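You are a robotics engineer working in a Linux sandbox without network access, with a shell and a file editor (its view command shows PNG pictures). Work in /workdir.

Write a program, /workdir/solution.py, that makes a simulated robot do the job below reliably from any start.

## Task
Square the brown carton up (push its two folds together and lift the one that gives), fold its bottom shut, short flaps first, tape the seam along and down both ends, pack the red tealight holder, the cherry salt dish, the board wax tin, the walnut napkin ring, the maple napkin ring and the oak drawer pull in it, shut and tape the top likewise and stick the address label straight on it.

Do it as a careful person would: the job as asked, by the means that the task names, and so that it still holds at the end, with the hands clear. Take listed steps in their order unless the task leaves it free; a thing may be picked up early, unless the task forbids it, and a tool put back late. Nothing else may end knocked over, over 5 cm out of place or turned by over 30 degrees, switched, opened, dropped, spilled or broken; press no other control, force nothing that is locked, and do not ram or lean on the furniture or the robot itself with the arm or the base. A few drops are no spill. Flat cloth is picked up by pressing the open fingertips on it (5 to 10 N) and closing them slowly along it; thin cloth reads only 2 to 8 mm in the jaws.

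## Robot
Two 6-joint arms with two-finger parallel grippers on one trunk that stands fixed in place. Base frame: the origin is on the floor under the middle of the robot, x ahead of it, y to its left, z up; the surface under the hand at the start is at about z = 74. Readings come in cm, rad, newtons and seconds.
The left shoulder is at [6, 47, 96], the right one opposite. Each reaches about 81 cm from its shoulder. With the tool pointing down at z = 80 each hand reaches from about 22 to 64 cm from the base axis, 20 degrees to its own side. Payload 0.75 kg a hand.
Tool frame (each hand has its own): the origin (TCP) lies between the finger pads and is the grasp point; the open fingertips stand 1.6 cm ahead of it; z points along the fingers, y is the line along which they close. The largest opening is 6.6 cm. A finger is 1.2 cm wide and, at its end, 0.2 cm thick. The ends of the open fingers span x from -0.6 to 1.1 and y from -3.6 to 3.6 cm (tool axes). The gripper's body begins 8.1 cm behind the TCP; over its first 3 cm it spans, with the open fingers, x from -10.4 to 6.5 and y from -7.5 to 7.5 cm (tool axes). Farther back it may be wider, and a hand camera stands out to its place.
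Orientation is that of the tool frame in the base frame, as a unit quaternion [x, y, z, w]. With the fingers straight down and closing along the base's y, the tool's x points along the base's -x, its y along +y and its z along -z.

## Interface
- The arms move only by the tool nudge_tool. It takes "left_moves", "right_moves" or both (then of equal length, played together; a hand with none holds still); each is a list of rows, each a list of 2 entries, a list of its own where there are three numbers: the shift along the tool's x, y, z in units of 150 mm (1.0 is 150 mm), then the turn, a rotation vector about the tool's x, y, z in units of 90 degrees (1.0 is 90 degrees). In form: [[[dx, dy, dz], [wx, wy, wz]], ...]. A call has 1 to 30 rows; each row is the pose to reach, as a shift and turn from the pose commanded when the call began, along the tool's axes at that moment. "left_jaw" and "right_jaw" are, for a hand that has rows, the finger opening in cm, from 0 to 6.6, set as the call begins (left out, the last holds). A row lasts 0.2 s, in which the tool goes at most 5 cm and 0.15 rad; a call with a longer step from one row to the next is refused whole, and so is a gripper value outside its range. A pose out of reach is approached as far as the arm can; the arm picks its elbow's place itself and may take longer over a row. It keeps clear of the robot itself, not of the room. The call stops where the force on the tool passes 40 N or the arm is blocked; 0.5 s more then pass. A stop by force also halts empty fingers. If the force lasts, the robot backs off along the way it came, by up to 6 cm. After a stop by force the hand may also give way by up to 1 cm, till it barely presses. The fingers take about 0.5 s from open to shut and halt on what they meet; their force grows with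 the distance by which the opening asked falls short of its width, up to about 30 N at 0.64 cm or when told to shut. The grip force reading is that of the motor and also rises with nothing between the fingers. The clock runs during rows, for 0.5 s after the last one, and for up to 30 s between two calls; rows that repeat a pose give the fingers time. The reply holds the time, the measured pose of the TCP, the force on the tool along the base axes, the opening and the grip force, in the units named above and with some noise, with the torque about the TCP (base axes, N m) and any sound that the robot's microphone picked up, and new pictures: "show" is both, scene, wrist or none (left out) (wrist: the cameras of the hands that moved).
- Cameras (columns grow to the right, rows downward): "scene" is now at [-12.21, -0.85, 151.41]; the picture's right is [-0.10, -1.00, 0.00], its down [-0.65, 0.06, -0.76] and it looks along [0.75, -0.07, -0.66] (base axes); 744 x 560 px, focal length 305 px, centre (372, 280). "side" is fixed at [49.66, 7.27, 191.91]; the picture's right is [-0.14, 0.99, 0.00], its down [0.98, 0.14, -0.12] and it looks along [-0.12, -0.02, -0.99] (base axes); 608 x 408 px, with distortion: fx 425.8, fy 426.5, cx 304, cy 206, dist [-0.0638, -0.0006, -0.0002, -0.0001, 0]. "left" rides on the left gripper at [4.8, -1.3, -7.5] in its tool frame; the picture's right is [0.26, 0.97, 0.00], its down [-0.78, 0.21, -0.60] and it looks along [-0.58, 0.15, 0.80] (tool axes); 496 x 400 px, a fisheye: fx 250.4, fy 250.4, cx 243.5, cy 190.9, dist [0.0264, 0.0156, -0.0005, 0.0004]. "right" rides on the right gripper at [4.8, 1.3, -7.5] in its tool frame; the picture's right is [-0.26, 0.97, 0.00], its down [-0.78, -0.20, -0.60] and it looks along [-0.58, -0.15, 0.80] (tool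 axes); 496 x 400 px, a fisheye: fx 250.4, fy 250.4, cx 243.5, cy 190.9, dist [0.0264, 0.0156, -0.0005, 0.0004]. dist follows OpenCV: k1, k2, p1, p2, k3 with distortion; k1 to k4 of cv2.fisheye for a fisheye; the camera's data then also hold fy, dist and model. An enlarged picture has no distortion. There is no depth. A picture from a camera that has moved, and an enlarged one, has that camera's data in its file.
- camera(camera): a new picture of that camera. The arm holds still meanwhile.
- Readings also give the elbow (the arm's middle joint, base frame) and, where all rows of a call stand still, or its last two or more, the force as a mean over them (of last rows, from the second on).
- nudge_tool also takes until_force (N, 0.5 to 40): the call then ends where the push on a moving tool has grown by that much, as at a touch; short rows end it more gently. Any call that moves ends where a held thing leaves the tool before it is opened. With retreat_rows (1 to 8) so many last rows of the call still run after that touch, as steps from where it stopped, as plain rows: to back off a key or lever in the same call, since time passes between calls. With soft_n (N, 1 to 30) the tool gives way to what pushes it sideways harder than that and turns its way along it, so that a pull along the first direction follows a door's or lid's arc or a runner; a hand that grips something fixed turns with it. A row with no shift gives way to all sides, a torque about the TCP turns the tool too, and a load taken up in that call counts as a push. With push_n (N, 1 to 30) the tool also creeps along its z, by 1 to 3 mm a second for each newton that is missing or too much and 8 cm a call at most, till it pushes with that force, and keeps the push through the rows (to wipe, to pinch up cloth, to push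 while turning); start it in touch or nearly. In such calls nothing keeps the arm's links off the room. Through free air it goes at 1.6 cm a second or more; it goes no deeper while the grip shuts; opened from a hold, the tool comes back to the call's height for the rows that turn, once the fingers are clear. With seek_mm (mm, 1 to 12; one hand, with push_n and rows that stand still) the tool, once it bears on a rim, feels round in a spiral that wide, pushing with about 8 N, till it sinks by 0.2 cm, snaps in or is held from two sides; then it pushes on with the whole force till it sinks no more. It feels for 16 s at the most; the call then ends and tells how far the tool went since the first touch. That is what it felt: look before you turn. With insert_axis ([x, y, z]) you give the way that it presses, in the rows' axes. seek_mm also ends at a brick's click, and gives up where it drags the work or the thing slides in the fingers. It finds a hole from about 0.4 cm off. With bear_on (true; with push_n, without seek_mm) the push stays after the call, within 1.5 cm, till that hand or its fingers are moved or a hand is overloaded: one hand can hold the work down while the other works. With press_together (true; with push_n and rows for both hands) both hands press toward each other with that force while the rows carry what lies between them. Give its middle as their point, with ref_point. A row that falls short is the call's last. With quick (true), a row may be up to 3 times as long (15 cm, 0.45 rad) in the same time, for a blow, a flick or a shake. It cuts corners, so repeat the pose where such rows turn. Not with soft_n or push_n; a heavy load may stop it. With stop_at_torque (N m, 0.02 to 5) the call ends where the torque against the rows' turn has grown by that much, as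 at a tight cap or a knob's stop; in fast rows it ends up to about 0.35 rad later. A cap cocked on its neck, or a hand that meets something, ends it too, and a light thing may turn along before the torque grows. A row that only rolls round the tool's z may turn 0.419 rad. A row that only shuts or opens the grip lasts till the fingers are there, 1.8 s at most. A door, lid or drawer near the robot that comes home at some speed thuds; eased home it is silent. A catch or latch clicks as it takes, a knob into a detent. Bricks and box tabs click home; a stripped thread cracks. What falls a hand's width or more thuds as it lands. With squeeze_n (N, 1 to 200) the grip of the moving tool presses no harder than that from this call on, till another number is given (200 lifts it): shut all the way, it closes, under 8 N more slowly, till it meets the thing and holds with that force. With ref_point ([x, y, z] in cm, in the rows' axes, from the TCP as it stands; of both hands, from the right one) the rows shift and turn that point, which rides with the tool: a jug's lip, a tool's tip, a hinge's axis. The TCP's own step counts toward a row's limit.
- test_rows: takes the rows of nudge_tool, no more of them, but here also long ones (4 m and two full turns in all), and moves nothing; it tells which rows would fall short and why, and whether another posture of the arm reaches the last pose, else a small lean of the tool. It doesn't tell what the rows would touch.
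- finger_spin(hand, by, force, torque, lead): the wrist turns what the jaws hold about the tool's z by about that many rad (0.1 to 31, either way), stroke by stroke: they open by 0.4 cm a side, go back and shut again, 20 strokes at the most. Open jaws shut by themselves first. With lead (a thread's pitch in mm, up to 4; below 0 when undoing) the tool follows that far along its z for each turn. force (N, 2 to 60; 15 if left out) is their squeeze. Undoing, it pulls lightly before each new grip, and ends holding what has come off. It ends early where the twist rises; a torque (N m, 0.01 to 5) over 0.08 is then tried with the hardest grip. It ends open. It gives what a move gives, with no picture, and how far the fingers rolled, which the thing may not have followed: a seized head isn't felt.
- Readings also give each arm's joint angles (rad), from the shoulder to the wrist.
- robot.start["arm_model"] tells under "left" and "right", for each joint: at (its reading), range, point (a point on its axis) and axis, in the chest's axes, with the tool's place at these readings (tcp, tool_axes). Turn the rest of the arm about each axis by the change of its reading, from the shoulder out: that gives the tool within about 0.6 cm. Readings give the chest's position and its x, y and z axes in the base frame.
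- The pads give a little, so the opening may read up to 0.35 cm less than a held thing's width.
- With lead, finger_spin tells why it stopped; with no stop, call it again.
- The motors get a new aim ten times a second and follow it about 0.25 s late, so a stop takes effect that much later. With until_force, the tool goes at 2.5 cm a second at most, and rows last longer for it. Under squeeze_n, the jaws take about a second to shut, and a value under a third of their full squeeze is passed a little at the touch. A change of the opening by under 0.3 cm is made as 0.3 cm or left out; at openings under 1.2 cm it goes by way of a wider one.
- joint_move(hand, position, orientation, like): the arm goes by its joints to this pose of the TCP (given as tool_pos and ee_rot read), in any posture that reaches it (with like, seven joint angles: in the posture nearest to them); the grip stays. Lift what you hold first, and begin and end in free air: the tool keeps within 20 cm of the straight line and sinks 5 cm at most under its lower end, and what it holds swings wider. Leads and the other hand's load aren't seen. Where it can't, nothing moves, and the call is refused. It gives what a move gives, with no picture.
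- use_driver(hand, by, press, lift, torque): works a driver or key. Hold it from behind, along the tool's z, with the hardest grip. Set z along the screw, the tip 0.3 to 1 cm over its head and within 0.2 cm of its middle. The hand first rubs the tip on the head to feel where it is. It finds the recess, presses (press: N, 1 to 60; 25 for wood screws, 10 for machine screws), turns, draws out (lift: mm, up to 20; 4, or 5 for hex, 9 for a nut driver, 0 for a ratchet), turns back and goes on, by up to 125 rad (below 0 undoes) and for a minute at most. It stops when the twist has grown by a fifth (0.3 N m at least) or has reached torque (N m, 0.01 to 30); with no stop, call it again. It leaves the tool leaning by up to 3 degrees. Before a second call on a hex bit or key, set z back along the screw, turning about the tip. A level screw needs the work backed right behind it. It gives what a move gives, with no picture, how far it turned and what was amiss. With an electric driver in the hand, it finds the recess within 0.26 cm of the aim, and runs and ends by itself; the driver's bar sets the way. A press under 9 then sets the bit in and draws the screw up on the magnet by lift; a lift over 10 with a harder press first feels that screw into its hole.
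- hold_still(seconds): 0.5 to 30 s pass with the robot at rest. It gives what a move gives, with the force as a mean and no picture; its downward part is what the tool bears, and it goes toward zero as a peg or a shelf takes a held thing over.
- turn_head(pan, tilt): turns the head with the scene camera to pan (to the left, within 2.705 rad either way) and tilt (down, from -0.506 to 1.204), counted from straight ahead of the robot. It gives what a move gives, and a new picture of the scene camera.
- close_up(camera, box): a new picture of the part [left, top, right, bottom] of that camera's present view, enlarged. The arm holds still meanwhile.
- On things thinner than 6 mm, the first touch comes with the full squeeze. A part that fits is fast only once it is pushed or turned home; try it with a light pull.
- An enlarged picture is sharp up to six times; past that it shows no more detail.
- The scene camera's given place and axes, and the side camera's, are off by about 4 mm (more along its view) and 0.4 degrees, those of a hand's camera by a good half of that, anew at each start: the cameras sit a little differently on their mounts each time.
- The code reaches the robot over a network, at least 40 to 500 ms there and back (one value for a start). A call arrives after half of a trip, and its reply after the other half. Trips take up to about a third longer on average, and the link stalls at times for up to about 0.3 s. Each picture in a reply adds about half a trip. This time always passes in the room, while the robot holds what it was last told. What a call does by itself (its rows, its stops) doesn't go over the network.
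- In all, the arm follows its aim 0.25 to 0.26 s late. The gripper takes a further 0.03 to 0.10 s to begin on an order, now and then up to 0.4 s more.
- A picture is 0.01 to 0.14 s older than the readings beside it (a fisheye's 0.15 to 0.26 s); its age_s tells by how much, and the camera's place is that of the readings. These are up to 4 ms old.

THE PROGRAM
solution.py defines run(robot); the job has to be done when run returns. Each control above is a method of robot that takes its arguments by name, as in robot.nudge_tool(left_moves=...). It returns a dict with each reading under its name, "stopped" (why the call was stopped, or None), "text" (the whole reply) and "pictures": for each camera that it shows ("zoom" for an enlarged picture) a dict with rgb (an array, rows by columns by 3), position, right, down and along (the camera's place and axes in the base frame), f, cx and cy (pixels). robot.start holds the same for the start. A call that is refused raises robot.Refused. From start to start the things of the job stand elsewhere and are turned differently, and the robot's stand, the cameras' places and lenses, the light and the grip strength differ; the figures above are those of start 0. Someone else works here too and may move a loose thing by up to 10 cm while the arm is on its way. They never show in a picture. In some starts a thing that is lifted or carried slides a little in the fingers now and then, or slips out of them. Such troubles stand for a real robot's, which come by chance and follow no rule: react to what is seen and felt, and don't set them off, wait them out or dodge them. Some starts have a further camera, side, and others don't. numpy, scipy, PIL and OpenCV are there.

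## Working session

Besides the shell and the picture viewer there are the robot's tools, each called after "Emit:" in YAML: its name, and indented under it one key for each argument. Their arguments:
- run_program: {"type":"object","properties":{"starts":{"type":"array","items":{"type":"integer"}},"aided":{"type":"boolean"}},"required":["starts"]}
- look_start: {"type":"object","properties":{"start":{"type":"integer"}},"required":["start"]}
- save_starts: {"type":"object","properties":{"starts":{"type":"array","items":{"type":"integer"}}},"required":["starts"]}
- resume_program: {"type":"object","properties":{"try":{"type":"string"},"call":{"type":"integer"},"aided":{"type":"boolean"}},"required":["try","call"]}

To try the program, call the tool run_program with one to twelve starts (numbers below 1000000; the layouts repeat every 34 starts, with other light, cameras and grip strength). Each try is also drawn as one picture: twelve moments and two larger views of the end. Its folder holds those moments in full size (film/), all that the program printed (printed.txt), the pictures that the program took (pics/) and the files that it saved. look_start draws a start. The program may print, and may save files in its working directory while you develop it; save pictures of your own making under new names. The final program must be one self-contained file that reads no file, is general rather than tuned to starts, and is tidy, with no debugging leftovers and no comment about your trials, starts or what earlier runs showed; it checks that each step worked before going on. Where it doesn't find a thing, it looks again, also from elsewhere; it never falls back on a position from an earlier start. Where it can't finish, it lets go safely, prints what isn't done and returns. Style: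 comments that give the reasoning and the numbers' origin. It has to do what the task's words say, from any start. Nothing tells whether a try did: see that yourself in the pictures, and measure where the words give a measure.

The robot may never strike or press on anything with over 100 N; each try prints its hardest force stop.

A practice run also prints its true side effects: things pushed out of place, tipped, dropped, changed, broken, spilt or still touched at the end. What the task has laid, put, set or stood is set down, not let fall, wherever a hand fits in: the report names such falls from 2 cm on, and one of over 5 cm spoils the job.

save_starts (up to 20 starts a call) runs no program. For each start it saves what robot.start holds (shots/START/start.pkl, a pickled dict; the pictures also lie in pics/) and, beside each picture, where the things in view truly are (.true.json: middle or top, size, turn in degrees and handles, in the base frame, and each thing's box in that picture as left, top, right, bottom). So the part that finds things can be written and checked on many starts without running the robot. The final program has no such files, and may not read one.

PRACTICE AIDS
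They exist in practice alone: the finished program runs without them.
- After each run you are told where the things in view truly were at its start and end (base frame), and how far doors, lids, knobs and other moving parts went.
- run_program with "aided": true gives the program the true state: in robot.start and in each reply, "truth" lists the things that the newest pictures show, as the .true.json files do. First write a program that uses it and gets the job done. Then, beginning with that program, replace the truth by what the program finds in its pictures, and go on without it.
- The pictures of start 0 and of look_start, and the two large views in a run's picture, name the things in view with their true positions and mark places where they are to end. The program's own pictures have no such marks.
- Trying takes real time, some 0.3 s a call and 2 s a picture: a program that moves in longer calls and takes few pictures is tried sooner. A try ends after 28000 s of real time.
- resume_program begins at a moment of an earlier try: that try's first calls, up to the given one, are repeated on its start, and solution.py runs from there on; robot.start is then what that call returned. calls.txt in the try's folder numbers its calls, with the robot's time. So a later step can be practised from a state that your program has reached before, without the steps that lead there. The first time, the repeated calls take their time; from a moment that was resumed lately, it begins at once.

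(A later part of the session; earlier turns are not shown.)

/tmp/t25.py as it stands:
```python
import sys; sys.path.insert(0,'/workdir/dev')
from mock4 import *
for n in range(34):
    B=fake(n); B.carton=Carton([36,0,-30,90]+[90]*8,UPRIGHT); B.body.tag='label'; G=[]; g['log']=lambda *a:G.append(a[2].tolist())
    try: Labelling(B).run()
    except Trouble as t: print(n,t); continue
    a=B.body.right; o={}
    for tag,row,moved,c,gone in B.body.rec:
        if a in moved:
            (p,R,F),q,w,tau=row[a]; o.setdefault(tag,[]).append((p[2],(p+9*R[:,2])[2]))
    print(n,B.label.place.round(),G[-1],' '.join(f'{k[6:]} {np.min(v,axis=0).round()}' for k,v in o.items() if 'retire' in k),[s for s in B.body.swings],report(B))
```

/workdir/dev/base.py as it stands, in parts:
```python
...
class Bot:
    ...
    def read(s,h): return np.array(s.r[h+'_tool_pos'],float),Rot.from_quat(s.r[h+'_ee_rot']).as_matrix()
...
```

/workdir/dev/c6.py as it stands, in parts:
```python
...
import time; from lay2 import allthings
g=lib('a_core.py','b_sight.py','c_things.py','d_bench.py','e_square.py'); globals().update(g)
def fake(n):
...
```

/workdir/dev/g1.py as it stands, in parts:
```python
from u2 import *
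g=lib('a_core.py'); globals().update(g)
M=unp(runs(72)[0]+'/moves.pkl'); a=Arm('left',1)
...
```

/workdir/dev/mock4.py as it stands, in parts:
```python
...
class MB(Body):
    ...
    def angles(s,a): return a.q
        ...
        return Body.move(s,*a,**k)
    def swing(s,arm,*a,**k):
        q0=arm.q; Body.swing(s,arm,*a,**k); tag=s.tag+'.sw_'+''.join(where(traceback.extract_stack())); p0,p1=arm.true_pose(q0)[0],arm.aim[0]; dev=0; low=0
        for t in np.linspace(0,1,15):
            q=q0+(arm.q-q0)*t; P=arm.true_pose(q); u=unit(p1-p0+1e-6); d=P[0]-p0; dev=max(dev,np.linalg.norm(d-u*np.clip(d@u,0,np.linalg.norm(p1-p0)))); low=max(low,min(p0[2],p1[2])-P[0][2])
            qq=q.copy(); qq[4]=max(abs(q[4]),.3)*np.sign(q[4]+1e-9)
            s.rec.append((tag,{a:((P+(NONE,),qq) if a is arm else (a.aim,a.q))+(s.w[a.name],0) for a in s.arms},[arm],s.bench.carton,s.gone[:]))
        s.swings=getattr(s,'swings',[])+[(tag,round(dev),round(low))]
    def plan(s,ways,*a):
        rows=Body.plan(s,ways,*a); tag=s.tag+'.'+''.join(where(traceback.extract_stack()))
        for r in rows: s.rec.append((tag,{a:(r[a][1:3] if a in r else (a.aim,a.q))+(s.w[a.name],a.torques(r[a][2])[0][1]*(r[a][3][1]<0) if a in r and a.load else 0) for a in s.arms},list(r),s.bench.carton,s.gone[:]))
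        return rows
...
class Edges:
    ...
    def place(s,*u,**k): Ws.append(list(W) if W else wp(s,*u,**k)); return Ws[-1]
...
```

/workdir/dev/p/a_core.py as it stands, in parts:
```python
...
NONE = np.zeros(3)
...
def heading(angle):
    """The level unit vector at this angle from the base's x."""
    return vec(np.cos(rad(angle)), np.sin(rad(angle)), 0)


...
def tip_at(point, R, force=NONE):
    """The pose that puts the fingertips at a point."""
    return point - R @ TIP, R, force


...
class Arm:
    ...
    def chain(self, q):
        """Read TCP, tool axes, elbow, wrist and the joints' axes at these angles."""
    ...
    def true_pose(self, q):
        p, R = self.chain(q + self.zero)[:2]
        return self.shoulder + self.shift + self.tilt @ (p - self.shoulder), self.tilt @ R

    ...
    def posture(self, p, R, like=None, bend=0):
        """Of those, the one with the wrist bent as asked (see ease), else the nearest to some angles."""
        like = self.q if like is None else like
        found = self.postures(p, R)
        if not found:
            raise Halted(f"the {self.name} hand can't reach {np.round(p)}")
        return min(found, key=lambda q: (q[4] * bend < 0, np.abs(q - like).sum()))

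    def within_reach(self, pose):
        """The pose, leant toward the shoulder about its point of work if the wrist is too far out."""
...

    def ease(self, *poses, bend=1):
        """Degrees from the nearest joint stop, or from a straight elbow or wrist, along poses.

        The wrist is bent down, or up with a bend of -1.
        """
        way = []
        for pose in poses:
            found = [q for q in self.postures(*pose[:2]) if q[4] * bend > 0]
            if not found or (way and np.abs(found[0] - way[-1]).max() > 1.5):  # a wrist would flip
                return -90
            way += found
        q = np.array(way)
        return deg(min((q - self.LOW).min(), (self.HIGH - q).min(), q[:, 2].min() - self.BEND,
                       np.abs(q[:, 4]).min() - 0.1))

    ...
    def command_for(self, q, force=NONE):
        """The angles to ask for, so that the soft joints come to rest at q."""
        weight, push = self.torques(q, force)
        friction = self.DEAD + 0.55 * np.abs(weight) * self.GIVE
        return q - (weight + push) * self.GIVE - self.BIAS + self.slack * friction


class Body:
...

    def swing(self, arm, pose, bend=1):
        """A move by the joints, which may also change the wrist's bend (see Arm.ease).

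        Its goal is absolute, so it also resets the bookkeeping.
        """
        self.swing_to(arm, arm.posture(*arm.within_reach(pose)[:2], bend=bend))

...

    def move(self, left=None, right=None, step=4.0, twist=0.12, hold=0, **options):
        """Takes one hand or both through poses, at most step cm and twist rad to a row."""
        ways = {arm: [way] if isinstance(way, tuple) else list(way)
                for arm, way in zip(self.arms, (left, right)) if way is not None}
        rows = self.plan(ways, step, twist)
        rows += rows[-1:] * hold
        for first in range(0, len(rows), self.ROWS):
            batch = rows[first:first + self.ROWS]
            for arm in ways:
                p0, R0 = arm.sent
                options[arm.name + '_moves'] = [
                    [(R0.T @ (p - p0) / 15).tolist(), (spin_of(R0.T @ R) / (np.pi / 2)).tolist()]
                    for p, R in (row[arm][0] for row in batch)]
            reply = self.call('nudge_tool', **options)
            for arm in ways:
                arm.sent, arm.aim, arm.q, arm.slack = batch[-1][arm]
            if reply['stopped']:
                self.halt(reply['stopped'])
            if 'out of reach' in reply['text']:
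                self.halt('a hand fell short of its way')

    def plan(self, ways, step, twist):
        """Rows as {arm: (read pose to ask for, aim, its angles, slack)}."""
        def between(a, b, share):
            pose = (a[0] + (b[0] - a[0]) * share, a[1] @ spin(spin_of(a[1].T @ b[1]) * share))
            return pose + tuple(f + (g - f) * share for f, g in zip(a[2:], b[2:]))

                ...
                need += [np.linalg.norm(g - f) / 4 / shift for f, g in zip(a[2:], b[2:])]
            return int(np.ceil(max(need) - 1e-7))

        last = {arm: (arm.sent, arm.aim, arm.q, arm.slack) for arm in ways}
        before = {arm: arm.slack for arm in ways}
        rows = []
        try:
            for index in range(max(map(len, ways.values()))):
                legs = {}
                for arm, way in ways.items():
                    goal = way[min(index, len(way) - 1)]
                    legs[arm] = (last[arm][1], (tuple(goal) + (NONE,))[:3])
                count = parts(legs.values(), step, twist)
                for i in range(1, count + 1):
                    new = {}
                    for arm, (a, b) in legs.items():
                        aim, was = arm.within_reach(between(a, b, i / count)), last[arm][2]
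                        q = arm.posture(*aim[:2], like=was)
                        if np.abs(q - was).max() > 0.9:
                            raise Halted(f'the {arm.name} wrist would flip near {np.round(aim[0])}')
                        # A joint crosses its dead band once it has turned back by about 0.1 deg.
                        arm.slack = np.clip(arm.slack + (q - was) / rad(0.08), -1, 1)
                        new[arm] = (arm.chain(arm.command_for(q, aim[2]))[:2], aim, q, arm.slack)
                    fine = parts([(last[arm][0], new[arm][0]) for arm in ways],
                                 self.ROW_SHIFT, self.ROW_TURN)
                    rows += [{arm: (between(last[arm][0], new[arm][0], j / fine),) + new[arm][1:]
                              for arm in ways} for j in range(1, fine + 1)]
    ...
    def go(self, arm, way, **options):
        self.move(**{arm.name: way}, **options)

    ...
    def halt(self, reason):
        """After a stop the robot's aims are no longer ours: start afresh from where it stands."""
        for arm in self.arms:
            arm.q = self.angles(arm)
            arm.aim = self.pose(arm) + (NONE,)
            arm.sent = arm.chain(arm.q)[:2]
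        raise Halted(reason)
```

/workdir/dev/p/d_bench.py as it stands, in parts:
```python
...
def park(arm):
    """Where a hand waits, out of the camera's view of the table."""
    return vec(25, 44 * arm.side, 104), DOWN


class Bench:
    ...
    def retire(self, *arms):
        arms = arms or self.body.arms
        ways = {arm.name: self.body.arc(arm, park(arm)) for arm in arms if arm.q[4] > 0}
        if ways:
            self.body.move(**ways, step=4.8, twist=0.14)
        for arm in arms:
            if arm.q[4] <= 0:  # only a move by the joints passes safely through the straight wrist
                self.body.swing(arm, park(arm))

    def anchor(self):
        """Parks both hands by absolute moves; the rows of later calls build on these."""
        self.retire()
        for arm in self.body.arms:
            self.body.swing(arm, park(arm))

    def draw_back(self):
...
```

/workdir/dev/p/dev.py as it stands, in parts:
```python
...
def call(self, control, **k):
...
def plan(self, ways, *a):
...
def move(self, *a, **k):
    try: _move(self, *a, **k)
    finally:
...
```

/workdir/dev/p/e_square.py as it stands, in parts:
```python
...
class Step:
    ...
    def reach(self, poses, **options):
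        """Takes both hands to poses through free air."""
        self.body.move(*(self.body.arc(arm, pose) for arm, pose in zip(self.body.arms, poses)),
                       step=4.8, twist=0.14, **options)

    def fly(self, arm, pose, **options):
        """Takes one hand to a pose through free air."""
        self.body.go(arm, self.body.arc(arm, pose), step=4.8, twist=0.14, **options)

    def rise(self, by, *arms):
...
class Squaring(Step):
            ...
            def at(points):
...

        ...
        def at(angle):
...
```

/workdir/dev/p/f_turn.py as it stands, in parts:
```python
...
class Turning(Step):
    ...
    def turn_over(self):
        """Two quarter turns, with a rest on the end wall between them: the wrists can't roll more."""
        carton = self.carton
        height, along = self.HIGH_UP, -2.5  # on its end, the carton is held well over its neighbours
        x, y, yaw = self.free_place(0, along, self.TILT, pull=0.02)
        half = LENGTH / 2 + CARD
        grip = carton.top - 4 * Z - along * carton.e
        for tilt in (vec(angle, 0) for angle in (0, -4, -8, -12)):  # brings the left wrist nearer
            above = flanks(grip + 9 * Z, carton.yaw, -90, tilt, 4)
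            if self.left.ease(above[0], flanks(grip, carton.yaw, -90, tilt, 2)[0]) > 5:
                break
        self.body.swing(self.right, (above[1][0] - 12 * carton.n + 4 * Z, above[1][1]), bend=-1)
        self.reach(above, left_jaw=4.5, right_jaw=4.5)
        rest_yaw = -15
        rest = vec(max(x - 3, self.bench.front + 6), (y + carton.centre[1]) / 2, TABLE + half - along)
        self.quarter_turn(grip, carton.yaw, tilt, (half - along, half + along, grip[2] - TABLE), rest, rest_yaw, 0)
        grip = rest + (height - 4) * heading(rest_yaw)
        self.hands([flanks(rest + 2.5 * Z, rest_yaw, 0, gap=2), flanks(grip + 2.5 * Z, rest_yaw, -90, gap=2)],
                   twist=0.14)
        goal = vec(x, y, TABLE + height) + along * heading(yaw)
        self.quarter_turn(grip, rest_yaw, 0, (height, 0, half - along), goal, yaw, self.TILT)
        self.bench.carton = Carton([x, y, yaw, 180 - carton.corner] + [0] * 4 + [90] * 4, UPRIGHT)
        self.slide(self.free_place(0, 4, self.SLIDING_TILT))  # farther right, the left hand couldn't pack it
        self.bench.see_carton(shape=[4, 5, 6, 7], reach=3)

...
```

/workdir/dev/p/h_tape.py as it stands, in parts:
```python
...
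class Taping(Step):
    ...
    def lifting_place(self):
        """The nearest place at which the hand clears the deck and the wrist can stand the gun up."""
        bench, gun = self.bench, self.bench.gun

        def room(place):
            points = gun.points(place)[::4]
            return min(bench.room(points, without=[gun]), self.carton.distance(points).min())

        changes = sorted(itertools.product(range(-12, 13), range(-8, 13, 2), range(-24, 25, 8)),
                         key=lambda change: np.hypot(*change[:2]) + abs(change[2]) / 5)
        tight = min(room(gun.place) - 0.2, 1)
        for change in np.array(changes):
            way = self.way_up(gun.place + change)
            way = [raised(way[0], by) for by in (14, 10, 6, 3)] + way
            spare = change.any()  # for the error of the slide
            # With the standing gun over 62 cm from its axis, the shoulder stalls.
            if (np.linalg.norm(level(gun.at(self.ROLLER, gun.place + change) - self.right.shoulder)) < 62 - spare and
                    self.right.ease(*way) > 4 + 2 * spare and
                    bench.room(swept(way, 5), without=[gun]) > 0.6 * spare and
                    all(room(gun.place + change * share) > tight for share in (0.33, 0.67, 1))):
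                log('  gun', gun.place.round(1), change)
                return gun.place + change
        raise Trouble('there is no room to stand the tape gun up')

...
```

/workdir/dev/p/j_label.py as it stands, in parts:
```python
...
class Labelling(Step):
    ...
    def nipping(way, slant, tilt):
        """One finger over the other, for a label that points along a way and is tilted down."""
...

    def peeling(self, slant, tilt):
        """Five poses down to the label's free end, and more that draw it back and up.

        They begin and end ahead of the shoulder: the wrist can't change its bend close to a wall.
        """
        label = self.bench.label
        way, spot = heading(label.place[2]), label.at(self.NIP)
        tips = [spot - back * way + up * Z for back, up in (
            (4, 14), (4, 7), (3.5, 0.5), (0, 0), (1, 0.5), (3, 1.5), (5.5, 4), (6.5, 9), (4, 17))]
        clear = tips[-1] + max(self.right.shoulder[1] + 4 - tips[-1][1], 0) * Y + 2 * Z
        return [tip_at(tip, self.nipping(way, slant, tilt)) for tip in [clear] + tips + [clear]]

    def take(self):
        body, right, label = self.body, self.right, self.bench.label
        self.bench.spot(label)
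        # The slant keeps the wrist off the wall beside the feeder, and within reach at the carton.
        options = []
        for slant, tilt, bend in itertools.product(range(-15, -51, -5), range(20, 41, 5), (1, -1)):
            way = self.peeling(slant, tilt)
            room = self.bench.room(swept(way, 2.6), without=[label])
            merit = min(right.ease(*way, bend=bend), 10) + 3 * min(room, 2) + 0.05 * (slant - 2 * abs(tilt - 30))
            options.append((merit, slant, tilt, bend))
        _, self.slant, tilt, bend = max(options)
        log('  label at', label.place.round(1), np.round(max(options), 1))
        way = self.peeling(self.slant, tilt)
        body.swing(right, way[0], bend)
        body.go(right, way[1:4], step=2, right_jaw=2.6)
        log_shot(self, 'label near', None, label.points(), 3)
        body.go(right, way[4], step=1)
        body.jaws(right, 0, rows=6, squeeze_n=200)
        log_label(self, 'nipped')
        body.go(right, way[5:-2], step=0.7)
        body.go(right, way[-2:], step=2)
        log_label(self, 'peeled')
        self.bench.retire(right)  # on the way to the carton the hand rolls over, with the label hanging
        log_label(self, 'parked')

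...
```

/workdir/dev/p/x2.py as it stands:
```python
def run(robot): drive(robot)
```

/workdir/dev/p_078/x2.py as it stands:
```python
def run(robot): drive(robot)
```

```bash
cd /workdir/dev/p; python3 - <<'EOF'
s=open('a_core.py').read()
a=s.index("    def swing(self, arm, pose, bend=1):"); b=s.index("    def move(self, left=None")
s=s[:a]+'''    def anchor(self, arm):
        """Sends the hand to its aim again by an absolute move; the rows of later calls build on it."""
        asked = arm.command_for(arm.q)
        p, R = arm.chain(asked)[:2]
        reply = self.call('joint_move', hand=arm.name, position=p.tolist(),
                          orientation=Rotation.from_matrix(R).as_quat().tolist(),
                          like=np.insert(asked, 2, 0).tolist())
        arm.sent = p, R
        if reply['stopped']:
            self.halt(reply['stopped'])

    @staticmethod
    def arc(arm, pose, bend=1):
        """A way to a pose that is even in the joints, so that it may change the wrist's bend."""
        goal = arm.posture(*arm.within_reach(pose)[:2], bend=bend)
        return list(np.linspace(arm.q, goal, int(np.abs(goal - arm.q).max() / 0.11) + 2)[1:])

'''+s[b:]
s=s.replace('''        """Takes one hand or both through poses, at most step cm and twist rad to a row."""''','''        """Takes one hand or both through poses or joint angles, by step cm and twist rad to a row."""''')
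s=s.replace('''                self.halt('a hand fell short of its way')
''','''                self.halt('a hand fell short of its way')
        if any(np.abs(self.angles(arm) - arm.q).max() > 1.5 for arm in ways):
            self.halt('a wrist has flipped')
''')
s=s.replace('''                legs = {}
                for arm, way in ways.items():
                    goal = way[min(index, len(way) - 1)]
                    legs[arm] = (last[arm][1], (tuple(goal) + (NONE,))[:3])
''','''                legs, jointed = {}, {}
                for arm, way in ways.items():
                    goal = way[min(index, len(way) - 1)]
                    if not isinstance(goal, tuple):
                        jointed[arm], goal = (last[arm][2], goal), arm.true_pose(goal)
                    legs[arm] = (last[arm][1], (goal + (NONE,))[:3])
''')
s=s.replace('''                        aim, was = arm.within_reach(between(a, b, i / count)), last[arm][2]
                        q = arm.posture(*aim[:2], like=was)
''','''                        was = last[arm][2]
                        if arm in jointed:
                            q = np.average(jointed[arm], axis=0, weights=(count - i, i))
                            aim = arm.true_pose(q) + (NONE,)
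                        else:
                            aim = arm.within_reach(between(a, b, i / count))
                            q = arm.posture(*aim[:2], like=was)
''')
open('a_core.py','w').write(s)
s=open('d_bench.py').read()
s=s.replace('''        arms = arms or self.body.arms
        ways = {arm.name: self.body.arc(arm, park(arm)) for arm in arms if arm.q[4] > 0}
        if ways:
            self.body.move(**ways, step=4.8, twist=0.14)
        for arm in arms:
            if arm.q[4] <= 0:  # only a move by the joints passes safely through the straight wrist
                self.body.swing(arm, park(arm))
''','''        self.body.move(**{arm.name: self.body.arc(arm, park(arm)) for arm in arms or self.body.arms},
                       step=4.8, twist=0.14)
''')
s=s.replace('''        """Parks both hands by absolute moves; the rows of later calls build on these."""
        self.retire()
        for arm in self.body.arms:
            self.body.swing(arm, park(arm))
''','''        self.retire()
        for arm in self.body.arms:
            self.body.anchor(arm)
''')
open('d_bench.py','w').write(s)
s=open('e_square.py').read()
s=s.replace('''        """Takes both hands to poses through free air."""
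        self.body.move(*(self.body.arc(arm, pose) for arm, pose in zip(self.body.arms, poses)),
                       step=4.8, twist=0.14, **options)

    def fly(self, arm, pose, **options):
        """Takes one hand to a pose through free air."""
        self.body.go(arm, self.body.arc(arm, pose), step=4.8, twist=0.14, **options)
''','''        """Takes both hands to poses through free air; the wrists keep their bends."""
        self.body.move(*(self.body.arc(arm, pose, arm.q[4]) for arm, pose in zip(self.body.arms, poses)),
                       step=4.8, twist=0.14, **options)

    def fly(self, arm, pose, bend=1, **options):
        """Takes one hand to a pose through free air."""
        self.body.go(arm, self.body.arc(arm, pose, bend), step=4.8, twist=0.14, **options)
''')
open('e_square.py','w').write(s)
s=open('f_turn.py').read()
s=s.replace("self.body.swing(self.right, (above","self.fly(self.right, (above")
open('f_turn.py','w').write(s)
s=open('j_label.py').read()
a=s.index('        """Five poses down'); b=s.index("    def take(self):")
s=s[:a]+'''        """Poses down to the label's free end (four), and back and up from it."""
        label = self.bench.label
        way, spot = heading(label.place[2]), label.at(self.NIP)
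        return [tip_at(spot - back * way + up * Z, self.nipping(way, slant, tilt)) for back, up in (
            (4, 14), (4, 7), (3.5, 0.5), (0, 0), (1, 0.5), (3, 1.5), (5.5, 4), (6.5, 9), (4, 17))]

'''+s[b:]
s=s.replace("body.swing(right, way[0], bend)","self.fly(right, way[0], bend)").replace("way[1:4], step=2, right_jaw","way[1:3], step=2, right_jaw").replace("body.go(right, way[4], step=1)","body.go(right, way[3], step=1)").replace("way[5:-2]","way[4:-2]")
open('j_label.py','w').write(s)
s=open('../mock4.py').read()
a=s.index("    def swing(s,arm"); b=s.index("    def plan(s,ways")
s=s[:a]+s[b:]
open('../mock4.py','w').write(s)
EOF
grep -n "swing" [a-k]_*.py dev.py | cut -c1-140; cd /workdir; sed -i 's/,\[s for s in B.body.swings\]//' /tmp/t25.py; sed -i "s/if 'retire' in k/if 'retire' in k or 'take' in k/" /tmp/t25.py; python3 /tmp/t25.py | cut -c1-200
```

```text
h_tape.py:51:        """Lifted flat, the gun would swing in the jaws; so its head stays down till it stands."""
h_tape.py:53:        swing = spin_of(gun_axes(65, lying[:, 0]) @ lying.T)
h_tape.py:56:            axes = spin(swing * share) @ lying
h_tape.py:187:        # Set quite upright, it would swing back by two thirds of the tilt at the first push.
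i_pack.py:9:    # the far end there. The short flaps have to swing down between the wares and the end walls,
0 [ 55. -46.   2.] [15.2, -15.0, 30.0, 1.0] take [82. 78.] retire [98. 93.] 
1 [ 51. -46. 359.] [15.2, -15.0, 30.0, 1.0] take [82. 78.] retire [98. 93.] 
2 [ 56. -48. 324.] [13.3, -15.0, 40.0, 1.0] take [82. 77.] retire [98. 93.] 
3 [ 46. -48. 336.] [15.2, -15.0, 30.0, 1.0] take [82. 78.] retire [98. 92.] 
4 [ 49. -41. 360.] [15.2, -15.0, 30.0, 1.0] take [82. 78.] retire [98. 93.] 
5 [ 52. -45. 345.] [15.2, -15.0, 30.0, 1.0] take [82. 78.] retire [98. 93.] 
6 [ 49. -48.   3.] [15.2, -15.0, 30.0, 1.0] take [82. 78.] retire [98. 93.] 
7 [ 48. -46. 355.] [15.2, -15.0, 30.0, 1.0] take [82. 78.] retire [98. 93.] 
8 [ 60. -43. 350.] [15.2, -15.0, 30.0, 1.0] take [82. 78.] retire [98. 93.] 
9 [ 58. -47.  10.] [15.0, -20.0, 30.0, 1.0] take [82. 78.] retire [98. 93.] 
10 [ 44. -48. 326.] [15.2, -15.0, 30.0, 1.0] take [82. 78.] retire [98. 92.] 
11 [ 43. -50.  32.] [14.8, -25.0, 30.0, 1.0] take [82. 78.] retire [98. 93.] 
12 [ 54. -56.   0.] [15.0, -20.0, 30.0, 1.0] take [82. 78.] retire [98. 93.] 
13 [ 48. -52.  29.] [15.0, -20.0, 30.0, 1.0] take [82. 78.] retire [98. 93.] 
14 [ 50. -41.   0.] [15.2, -15.0, 30.0, 1.0] take [82. 78.] retire [98. 93.] 
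15 [ 50. -61.  18.] [15.2, -15.0, 30.0, 1.0] take [82. 78.] retire [98. 93.] 
16 [ 45. -48. -35.] [14.8, -15.0, 35.0, 1.0] take [82. 77.] retire [98. 93.] 
17 [ 43. -43. 342.] [15.2, -15.0, 30.0, 1.0] take [82. 78.] retire [98. 92.] 
18 [ 50. -51.   0.] [15.2, -15.0, 30.0, 1.0] take [82. 78.] retire [98. 93.] 
19 [ 49. -55.  11.] [15.2, -15.0, 30.0, -1.0] take [82. 78.] retire [98. 93.] label.take q5=2.3; label.retire q5=1.9
20 [ 51. -58. -29.] [15.2, -15.0, 30.0, 1.0] take [82. 78.] retire [98. 93.] 
21 [ 43. -57. 356.] [14.2, -25.0, 35.0, 1.0] take [82. 78.] retire [98. 93.] 
22 [ 66. -49.  12.] [14.8, -25.0, 30.0, 1.0] take [82. 78.] retire [98. 93.] 
23 [ 56. -54. -11.] [15.2, -15.0, 30.0, 1.0] take [82. 78.] retire [98. 93.] 
24 [ 41. -44.  11.] [9.8, -35.0, 30.0, 1.0] take [82. 78.] retire [98. 92.] label.take deck=0.7
25 [ 49. -51.  16.] [15.2, -15.0, 30.0, -1.0] take [82. 78.] retire [98. 93.] label.take q5=1.6; label.retire q5=2.7
26 [ 57. -48.  14.] [14.8, -15.0, 25.0, -1.0] take [82. 78.] retire [98. 91.] label.take q5=1.5; label.retire q5=2.6
27 [ 50. -41. 360.] [15.2, -15.0, 30.0, 1.0] take [82. 78.] retire [98. 93.] 
28 [ 53. -61.  32.] [14.8, -25.0, 30.0, 1.0] take [82. 78.] retire [98. 93.] 
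29 [ 54. -59. 352.] [15.2, -15.0, 30.0, 1.0] take [82. 78.] retire [98. 93.] 
30 [ 64. -50.  -9.] [15.2, -15.0, 30.0, 1.0] take [82. 78.] retire [98. 93.] 
31 [ 48. -51.  21.] [15.2, -15.0, 30.0, 1.0] take [82. 78.] retire [98. 93.] 
32 [ 48. -43.   1.] [15.2, -15.0, 30.0, 1.0] take [82. 78.] retire [98. 93.] 
33 [ 55. -46.   0.] [15.2, -15.0, 30.0, 1.0] take [82. 78.] retire [98. 93.] 
```

```bash
cd /workdir/dev/p; python3 - <<'EOF'
s=open('j_label.py').read()
s=s.replace('''        for slant, tilt, bend in itertools.product(range(-15, -51, -5), range(20, 41, 5), (1, -1)):''','''        for slant, tilt in itertools.product(range(-15, -51, -5), range(20, 41, 5)):''')
s=s.replace("right.ease(*way, bend=bend)","right.ease(*way)").replace("options.append((merit, slant, tilt, bend))","options.append((merit, slant, tilt))").replace("_, self.slant, tilt, bend = max","_, self.slant, tilt = max").replace("self.fly(right, way[0], bend)","self.fly(right, way[0])")
open('j_label.py','w').write(s)
s=open('a_core.py').read()
s=s.replace('''    def ease(self, *poses, bend=1):
        """Degrees from the nearest joint stop, or from a straight elbow or wrist, along poses.

        The wrist is bent down, or up with a bend of -1.
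        """''','''    def ease(self, *poses):
        """Degrees from the nearest joint stop, or from a straight elbow or wrist, along poses."""''').replace("if q[4] * bend > 0]","if q[4] > 0]")
s=s.replace('''the one with the wrist bent as asked (see ease), else the nearest to some angles."""''','''the one with the wrist bent down (1) or up (-1), else the nearest to some angles."""''')
open('a_core.py','w').write(s)
EOF
grep -n "bend" [a-k]_*.py | cut -c1-130; cd /workdir; time OMP_NUM_THREADS=1 python3 dev/mock4.py | cut -c1-300 | sed 's/tape..lay_gun_ wall=[-0-9.]*;*//g'
```

```text
a_core.py:172:        bend = np.arccos(cosine)
a_core.py:174:            self.FORE * np.sin(bend), self.UPPER + self.FORE * cosine)
a_core.py:176:        M = (about_z(waist) @ about_y(lean + bend)).T @ R
a_core.py:179:            q = vec(-self.side * waist, lean - self.BEND, bend + self.BEND,
a_core.py:188:    def posture(self, p, R, like=None, bend=0):
a_core.py:194:        return min(found, key=lambda q: (q[4] * bend < 0, np.abs(q - like).sum()))
a_core.py:313:    def arc(arm, pose, bend=1):
a_core.py:314:        """A way to a pose that is even in the joints, so that it may change the wrist's bend."""
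a_core.py:315:        goal = arm.posture(*arm.within_reach(pose)[:2], bend=bend)
e_square.py:32:        """Takes both hands to poses through free air; the wrists keep their bends."""
e_square.py:36:    def fly(self, arm, pose, bend=1, **options):
e_square.py:38:        self.body.go(arm, self.body.arc(arm, pose, bend), step=4.8, twist=0.14, **options)
f_turn.py:121:        self.fly(self.right, (above[1][0] - 12 * carton.n + 4 * Z, above[1][1]), bend=-1)
0 [36, -2, -34, 38, 1, -22, 36, 0, -30] gun[[0, 0, 0]] lab[-15.0, 30.0] over.turn_over q5=2.9; over.retire q5=2.7
1 [36, -2, -34, 38, 1, -22, 36, 0, -30] gun[[0, 0, 0]] lab[-15.0, 30.0] over.turn_over q5=2.9; over.retire q5=2.7
2 [36, -2, -34, 38, 1, -22, 36, 0, -30] gun[[0, 0, 0]] lab[-15.0, 40.0] over.turn_over q5=2.9; over.retire q5=2.7
3 [36, -2, -34, 38, 1, -22, 36, 0, -30] gun[[6, 0, -8]] lab[-15.0, 30.0] over.turn_over q5=2.9; over.quarter_t room=0.4; over.retire q5=2.7
4 [36, -2, -34, 38, 1, -22, 36, 0, -30] gun[[0, 0, 0]] lab[-15.0, 30.0]  over.turn_over q5=2.9; over.retire q5=2.7; 
5 [36, -2, -34, 38, 1, -22, 36, 0, -30] gun[[0, 0, 0]] lab[-15.0, 30.0] over.turn_over q5=1.8; over.retire q5=2.7
6 [36, -2, -34, 38, 1, -22, 36, 0, -30] gun[[0, 0, 0]] lab[-15.0, 30.0] over.turn_over q5=2.9; over.retire q5=2.7
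7 [36, -2, -34, 38, 1, -22, 36, 0, -30] gun[[0, 0, 0]] lab[-15.0, 30.0] over.turn_over q5=2.9; over.retire q5=2.7
8 [36, -2, -34, 38, 1, -22, 36, 0, -30] gun[[0, 0, 0]] lab[-15.0, 30.0] over.turn_over q5=1.8; over.retire q5=2.7
9 [36, -2, -34, 38, 1, -22, 36, 0, -30] gun[[0, 0, 0]] lab[-20.0, 30.0] over.turn_over q5=2.9; over.retire q5=2.7
10 [36, -2, -34, 38, 1, -22, 36, 0, -30] gun[[0, 0, 0]] lab[-15.0, 30.0] over.turn_over q5=2.9; over.retire q5=2.7
11 [36, -2, -34, 38, 1, -22, 36, 0, -30] gun[[0, 0, 0]] lab[-25.0, 30.0] over.turn_over q5=2.9; over.retire q5=2.7
12 [36, -2, -34, 38, 1, -22, 36, 0, -30] gun[[0, 2, -16]] lab[-20.0, 30.0] over.turn_over q5=2.9; over.retire q5=2.7; pack.pick box=1.4
13 [36, -2, -34, 38, 1, -22, 36, 0, -30] gun[[0, 0, 0]] lab[-20.0, 30.0] over.turn_over q5=2.9; over.retire q5=2.7
14 [36, -2, -34, 38, 1, -22, 36, 0, -30] gun[[2, 0, 0]] lab[-15.0, 30.0]  over.turn_over q5=2.9; over.quarter_t room=0.4; over.retire q5=2.7; 
15 [36, -2, -34, 40, -3, -26, 36, 0, -30] gun[[0, 0, -24]] lab[-15.0, 30.0] over.turn_over q5=2.9; over.retire q5=2.7; pack.pick box=1.0
16 [36, -2, -34, 38, 1, -22, 36, 0, -30] gun[[6, 2, 0]] lab[-15.0, 35.0] over.turn_over q5=2.9; over.quarter_t room=0.4; over.retire q5=2.7
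17 [36, -2, -34, 38, 2, -22, 36, 0, -30] gun[[0, 0, 0]] lab[-15.0, 30.0]  over.turn_over q5=2.9; over.retire q5=2.7
18 [36, -2, -34, 38, 0, -22, 36, 0, -30] gun[[2, 0, -8]] lab[-15.0, 30.0] over.turn_over q5=2.9; over.retire q5=2.7
19 [36, -2, -34, 38, 1, -22, 36, 0, -30] gun[[0, 0, -8]] lab[-30.0, 30.0] over.turn_over q5=1.8; over.retire q5=2.7
20 [36, -2, -34, 38, 0, -22, 36, 0, -30] gun[[1, 0, -16]] lab[-15.0, 30.0] over.turn_over q5=2.9; over.retire q5=2.7
21 [36, -2, -34, 36, 0, -16, 36, 0, -30] gun[[1, 0, -16]] lab[-25.0, 35.0] over.turn_over q5=2.9; over.retire q5=2.7; pack.pick box=1.2
22 [40, -2, -36, 40, 1, -24, 40, 0, -32] gun[[-2, 0, 0]] lab[-25.0, 30.0] over.turn_over q5=2.0; over.retire q5=0.5
23 [36, -2, -34, 38, 1, -22, 36, 0, -30] gun[[0, 0, -16]] lab[-15.0, 30.0] over.turn_over q5=2.9; over.retire q5=2.7
24 [36, -2, -34, 38, 1, -22, 36, 0, -30] gun[[7, 0, 0]] lab[-35.0, 30.0] over.turn_over q5=2.9; over.quarter_t room=0.4; over.slide room=0.6; over.retire q5=2.7; label.take deck=0.7
25 [36, -2, -34, 38, 1, -22, 36, 0, -30] gun[[2, 4, 0]] lab[-30.0, 30.0] over.turn_over q5=2.9; over.retire q5=2.7
26 [40, -1, -36, 40, 1, -26, 40, 0, -32] gun[[0, 0, 0]] lab[-25.0, 30.0] over.turn_over q5=2.6; over.slide lim=1.8; over.retire q5=1.4; pack.put lim=1.5
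27 [36, -2, -34, 38, 1, -22, 36, 0, -30] gun[[0, 0, 0]] lab[-15.0, 30.0]  over.turn_over q5=2.9; over.retire q5=2.7; 
28 [36, -2, -34, 38, 1, -22, 36, 0, -30] gun[[0, 0, -8]] lab[-25.0, 30.0] over.turn_over q5=2.9; over.retire q5=2.7; pack.pick box=1.4
29 [36, -2, -34, 36, -1, -16, 36, 0, -30] gun[[1, 0, -8]] lab[-15.0, 30.0] over.turn_over q5=2.9; over.retire q5=2.2; pack.pick box=0.4; pack.pack box=1.2
30 [36, -2, -34, 38, 1, -22, 36, 0, -30] gun[[-3, 0, 0]] lab[-15.0, 30.0] over.turn_over q5=2.9; over.retire q5=2.7
31 [36, -2, -34, 38, 1, -22, 36, 0, -30] gun[[0, 0, 0]] lab[-15.0, 30.0] over.turn_over q5=2.9; over.retire q5=2.7; pack.pick box=1.4
32 [36, -2, -34, 38, 1, -22, 36, 0, -30] gun[[4, 0, 0]] lab[-15.0, 30.0]  over.turn_over q5=2.9; over.quarter_t room=0.4; over.retire q5=2.7
33 [36, -2, -34, 38, 1, -22, 36, 0, -30] gun[[0, 0, 0]] lab[-15.0, 30.0] over.turn_over q5=2.9; over.retire q5=2.7
real	1m48.290s
user	3m32.399s
sys	0m2.319s
```

```bash
cd /workdir/dev/p; ./mk [a-w]_*.py dev.py x2.py
```

```text
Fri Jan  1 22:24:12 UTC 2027
```

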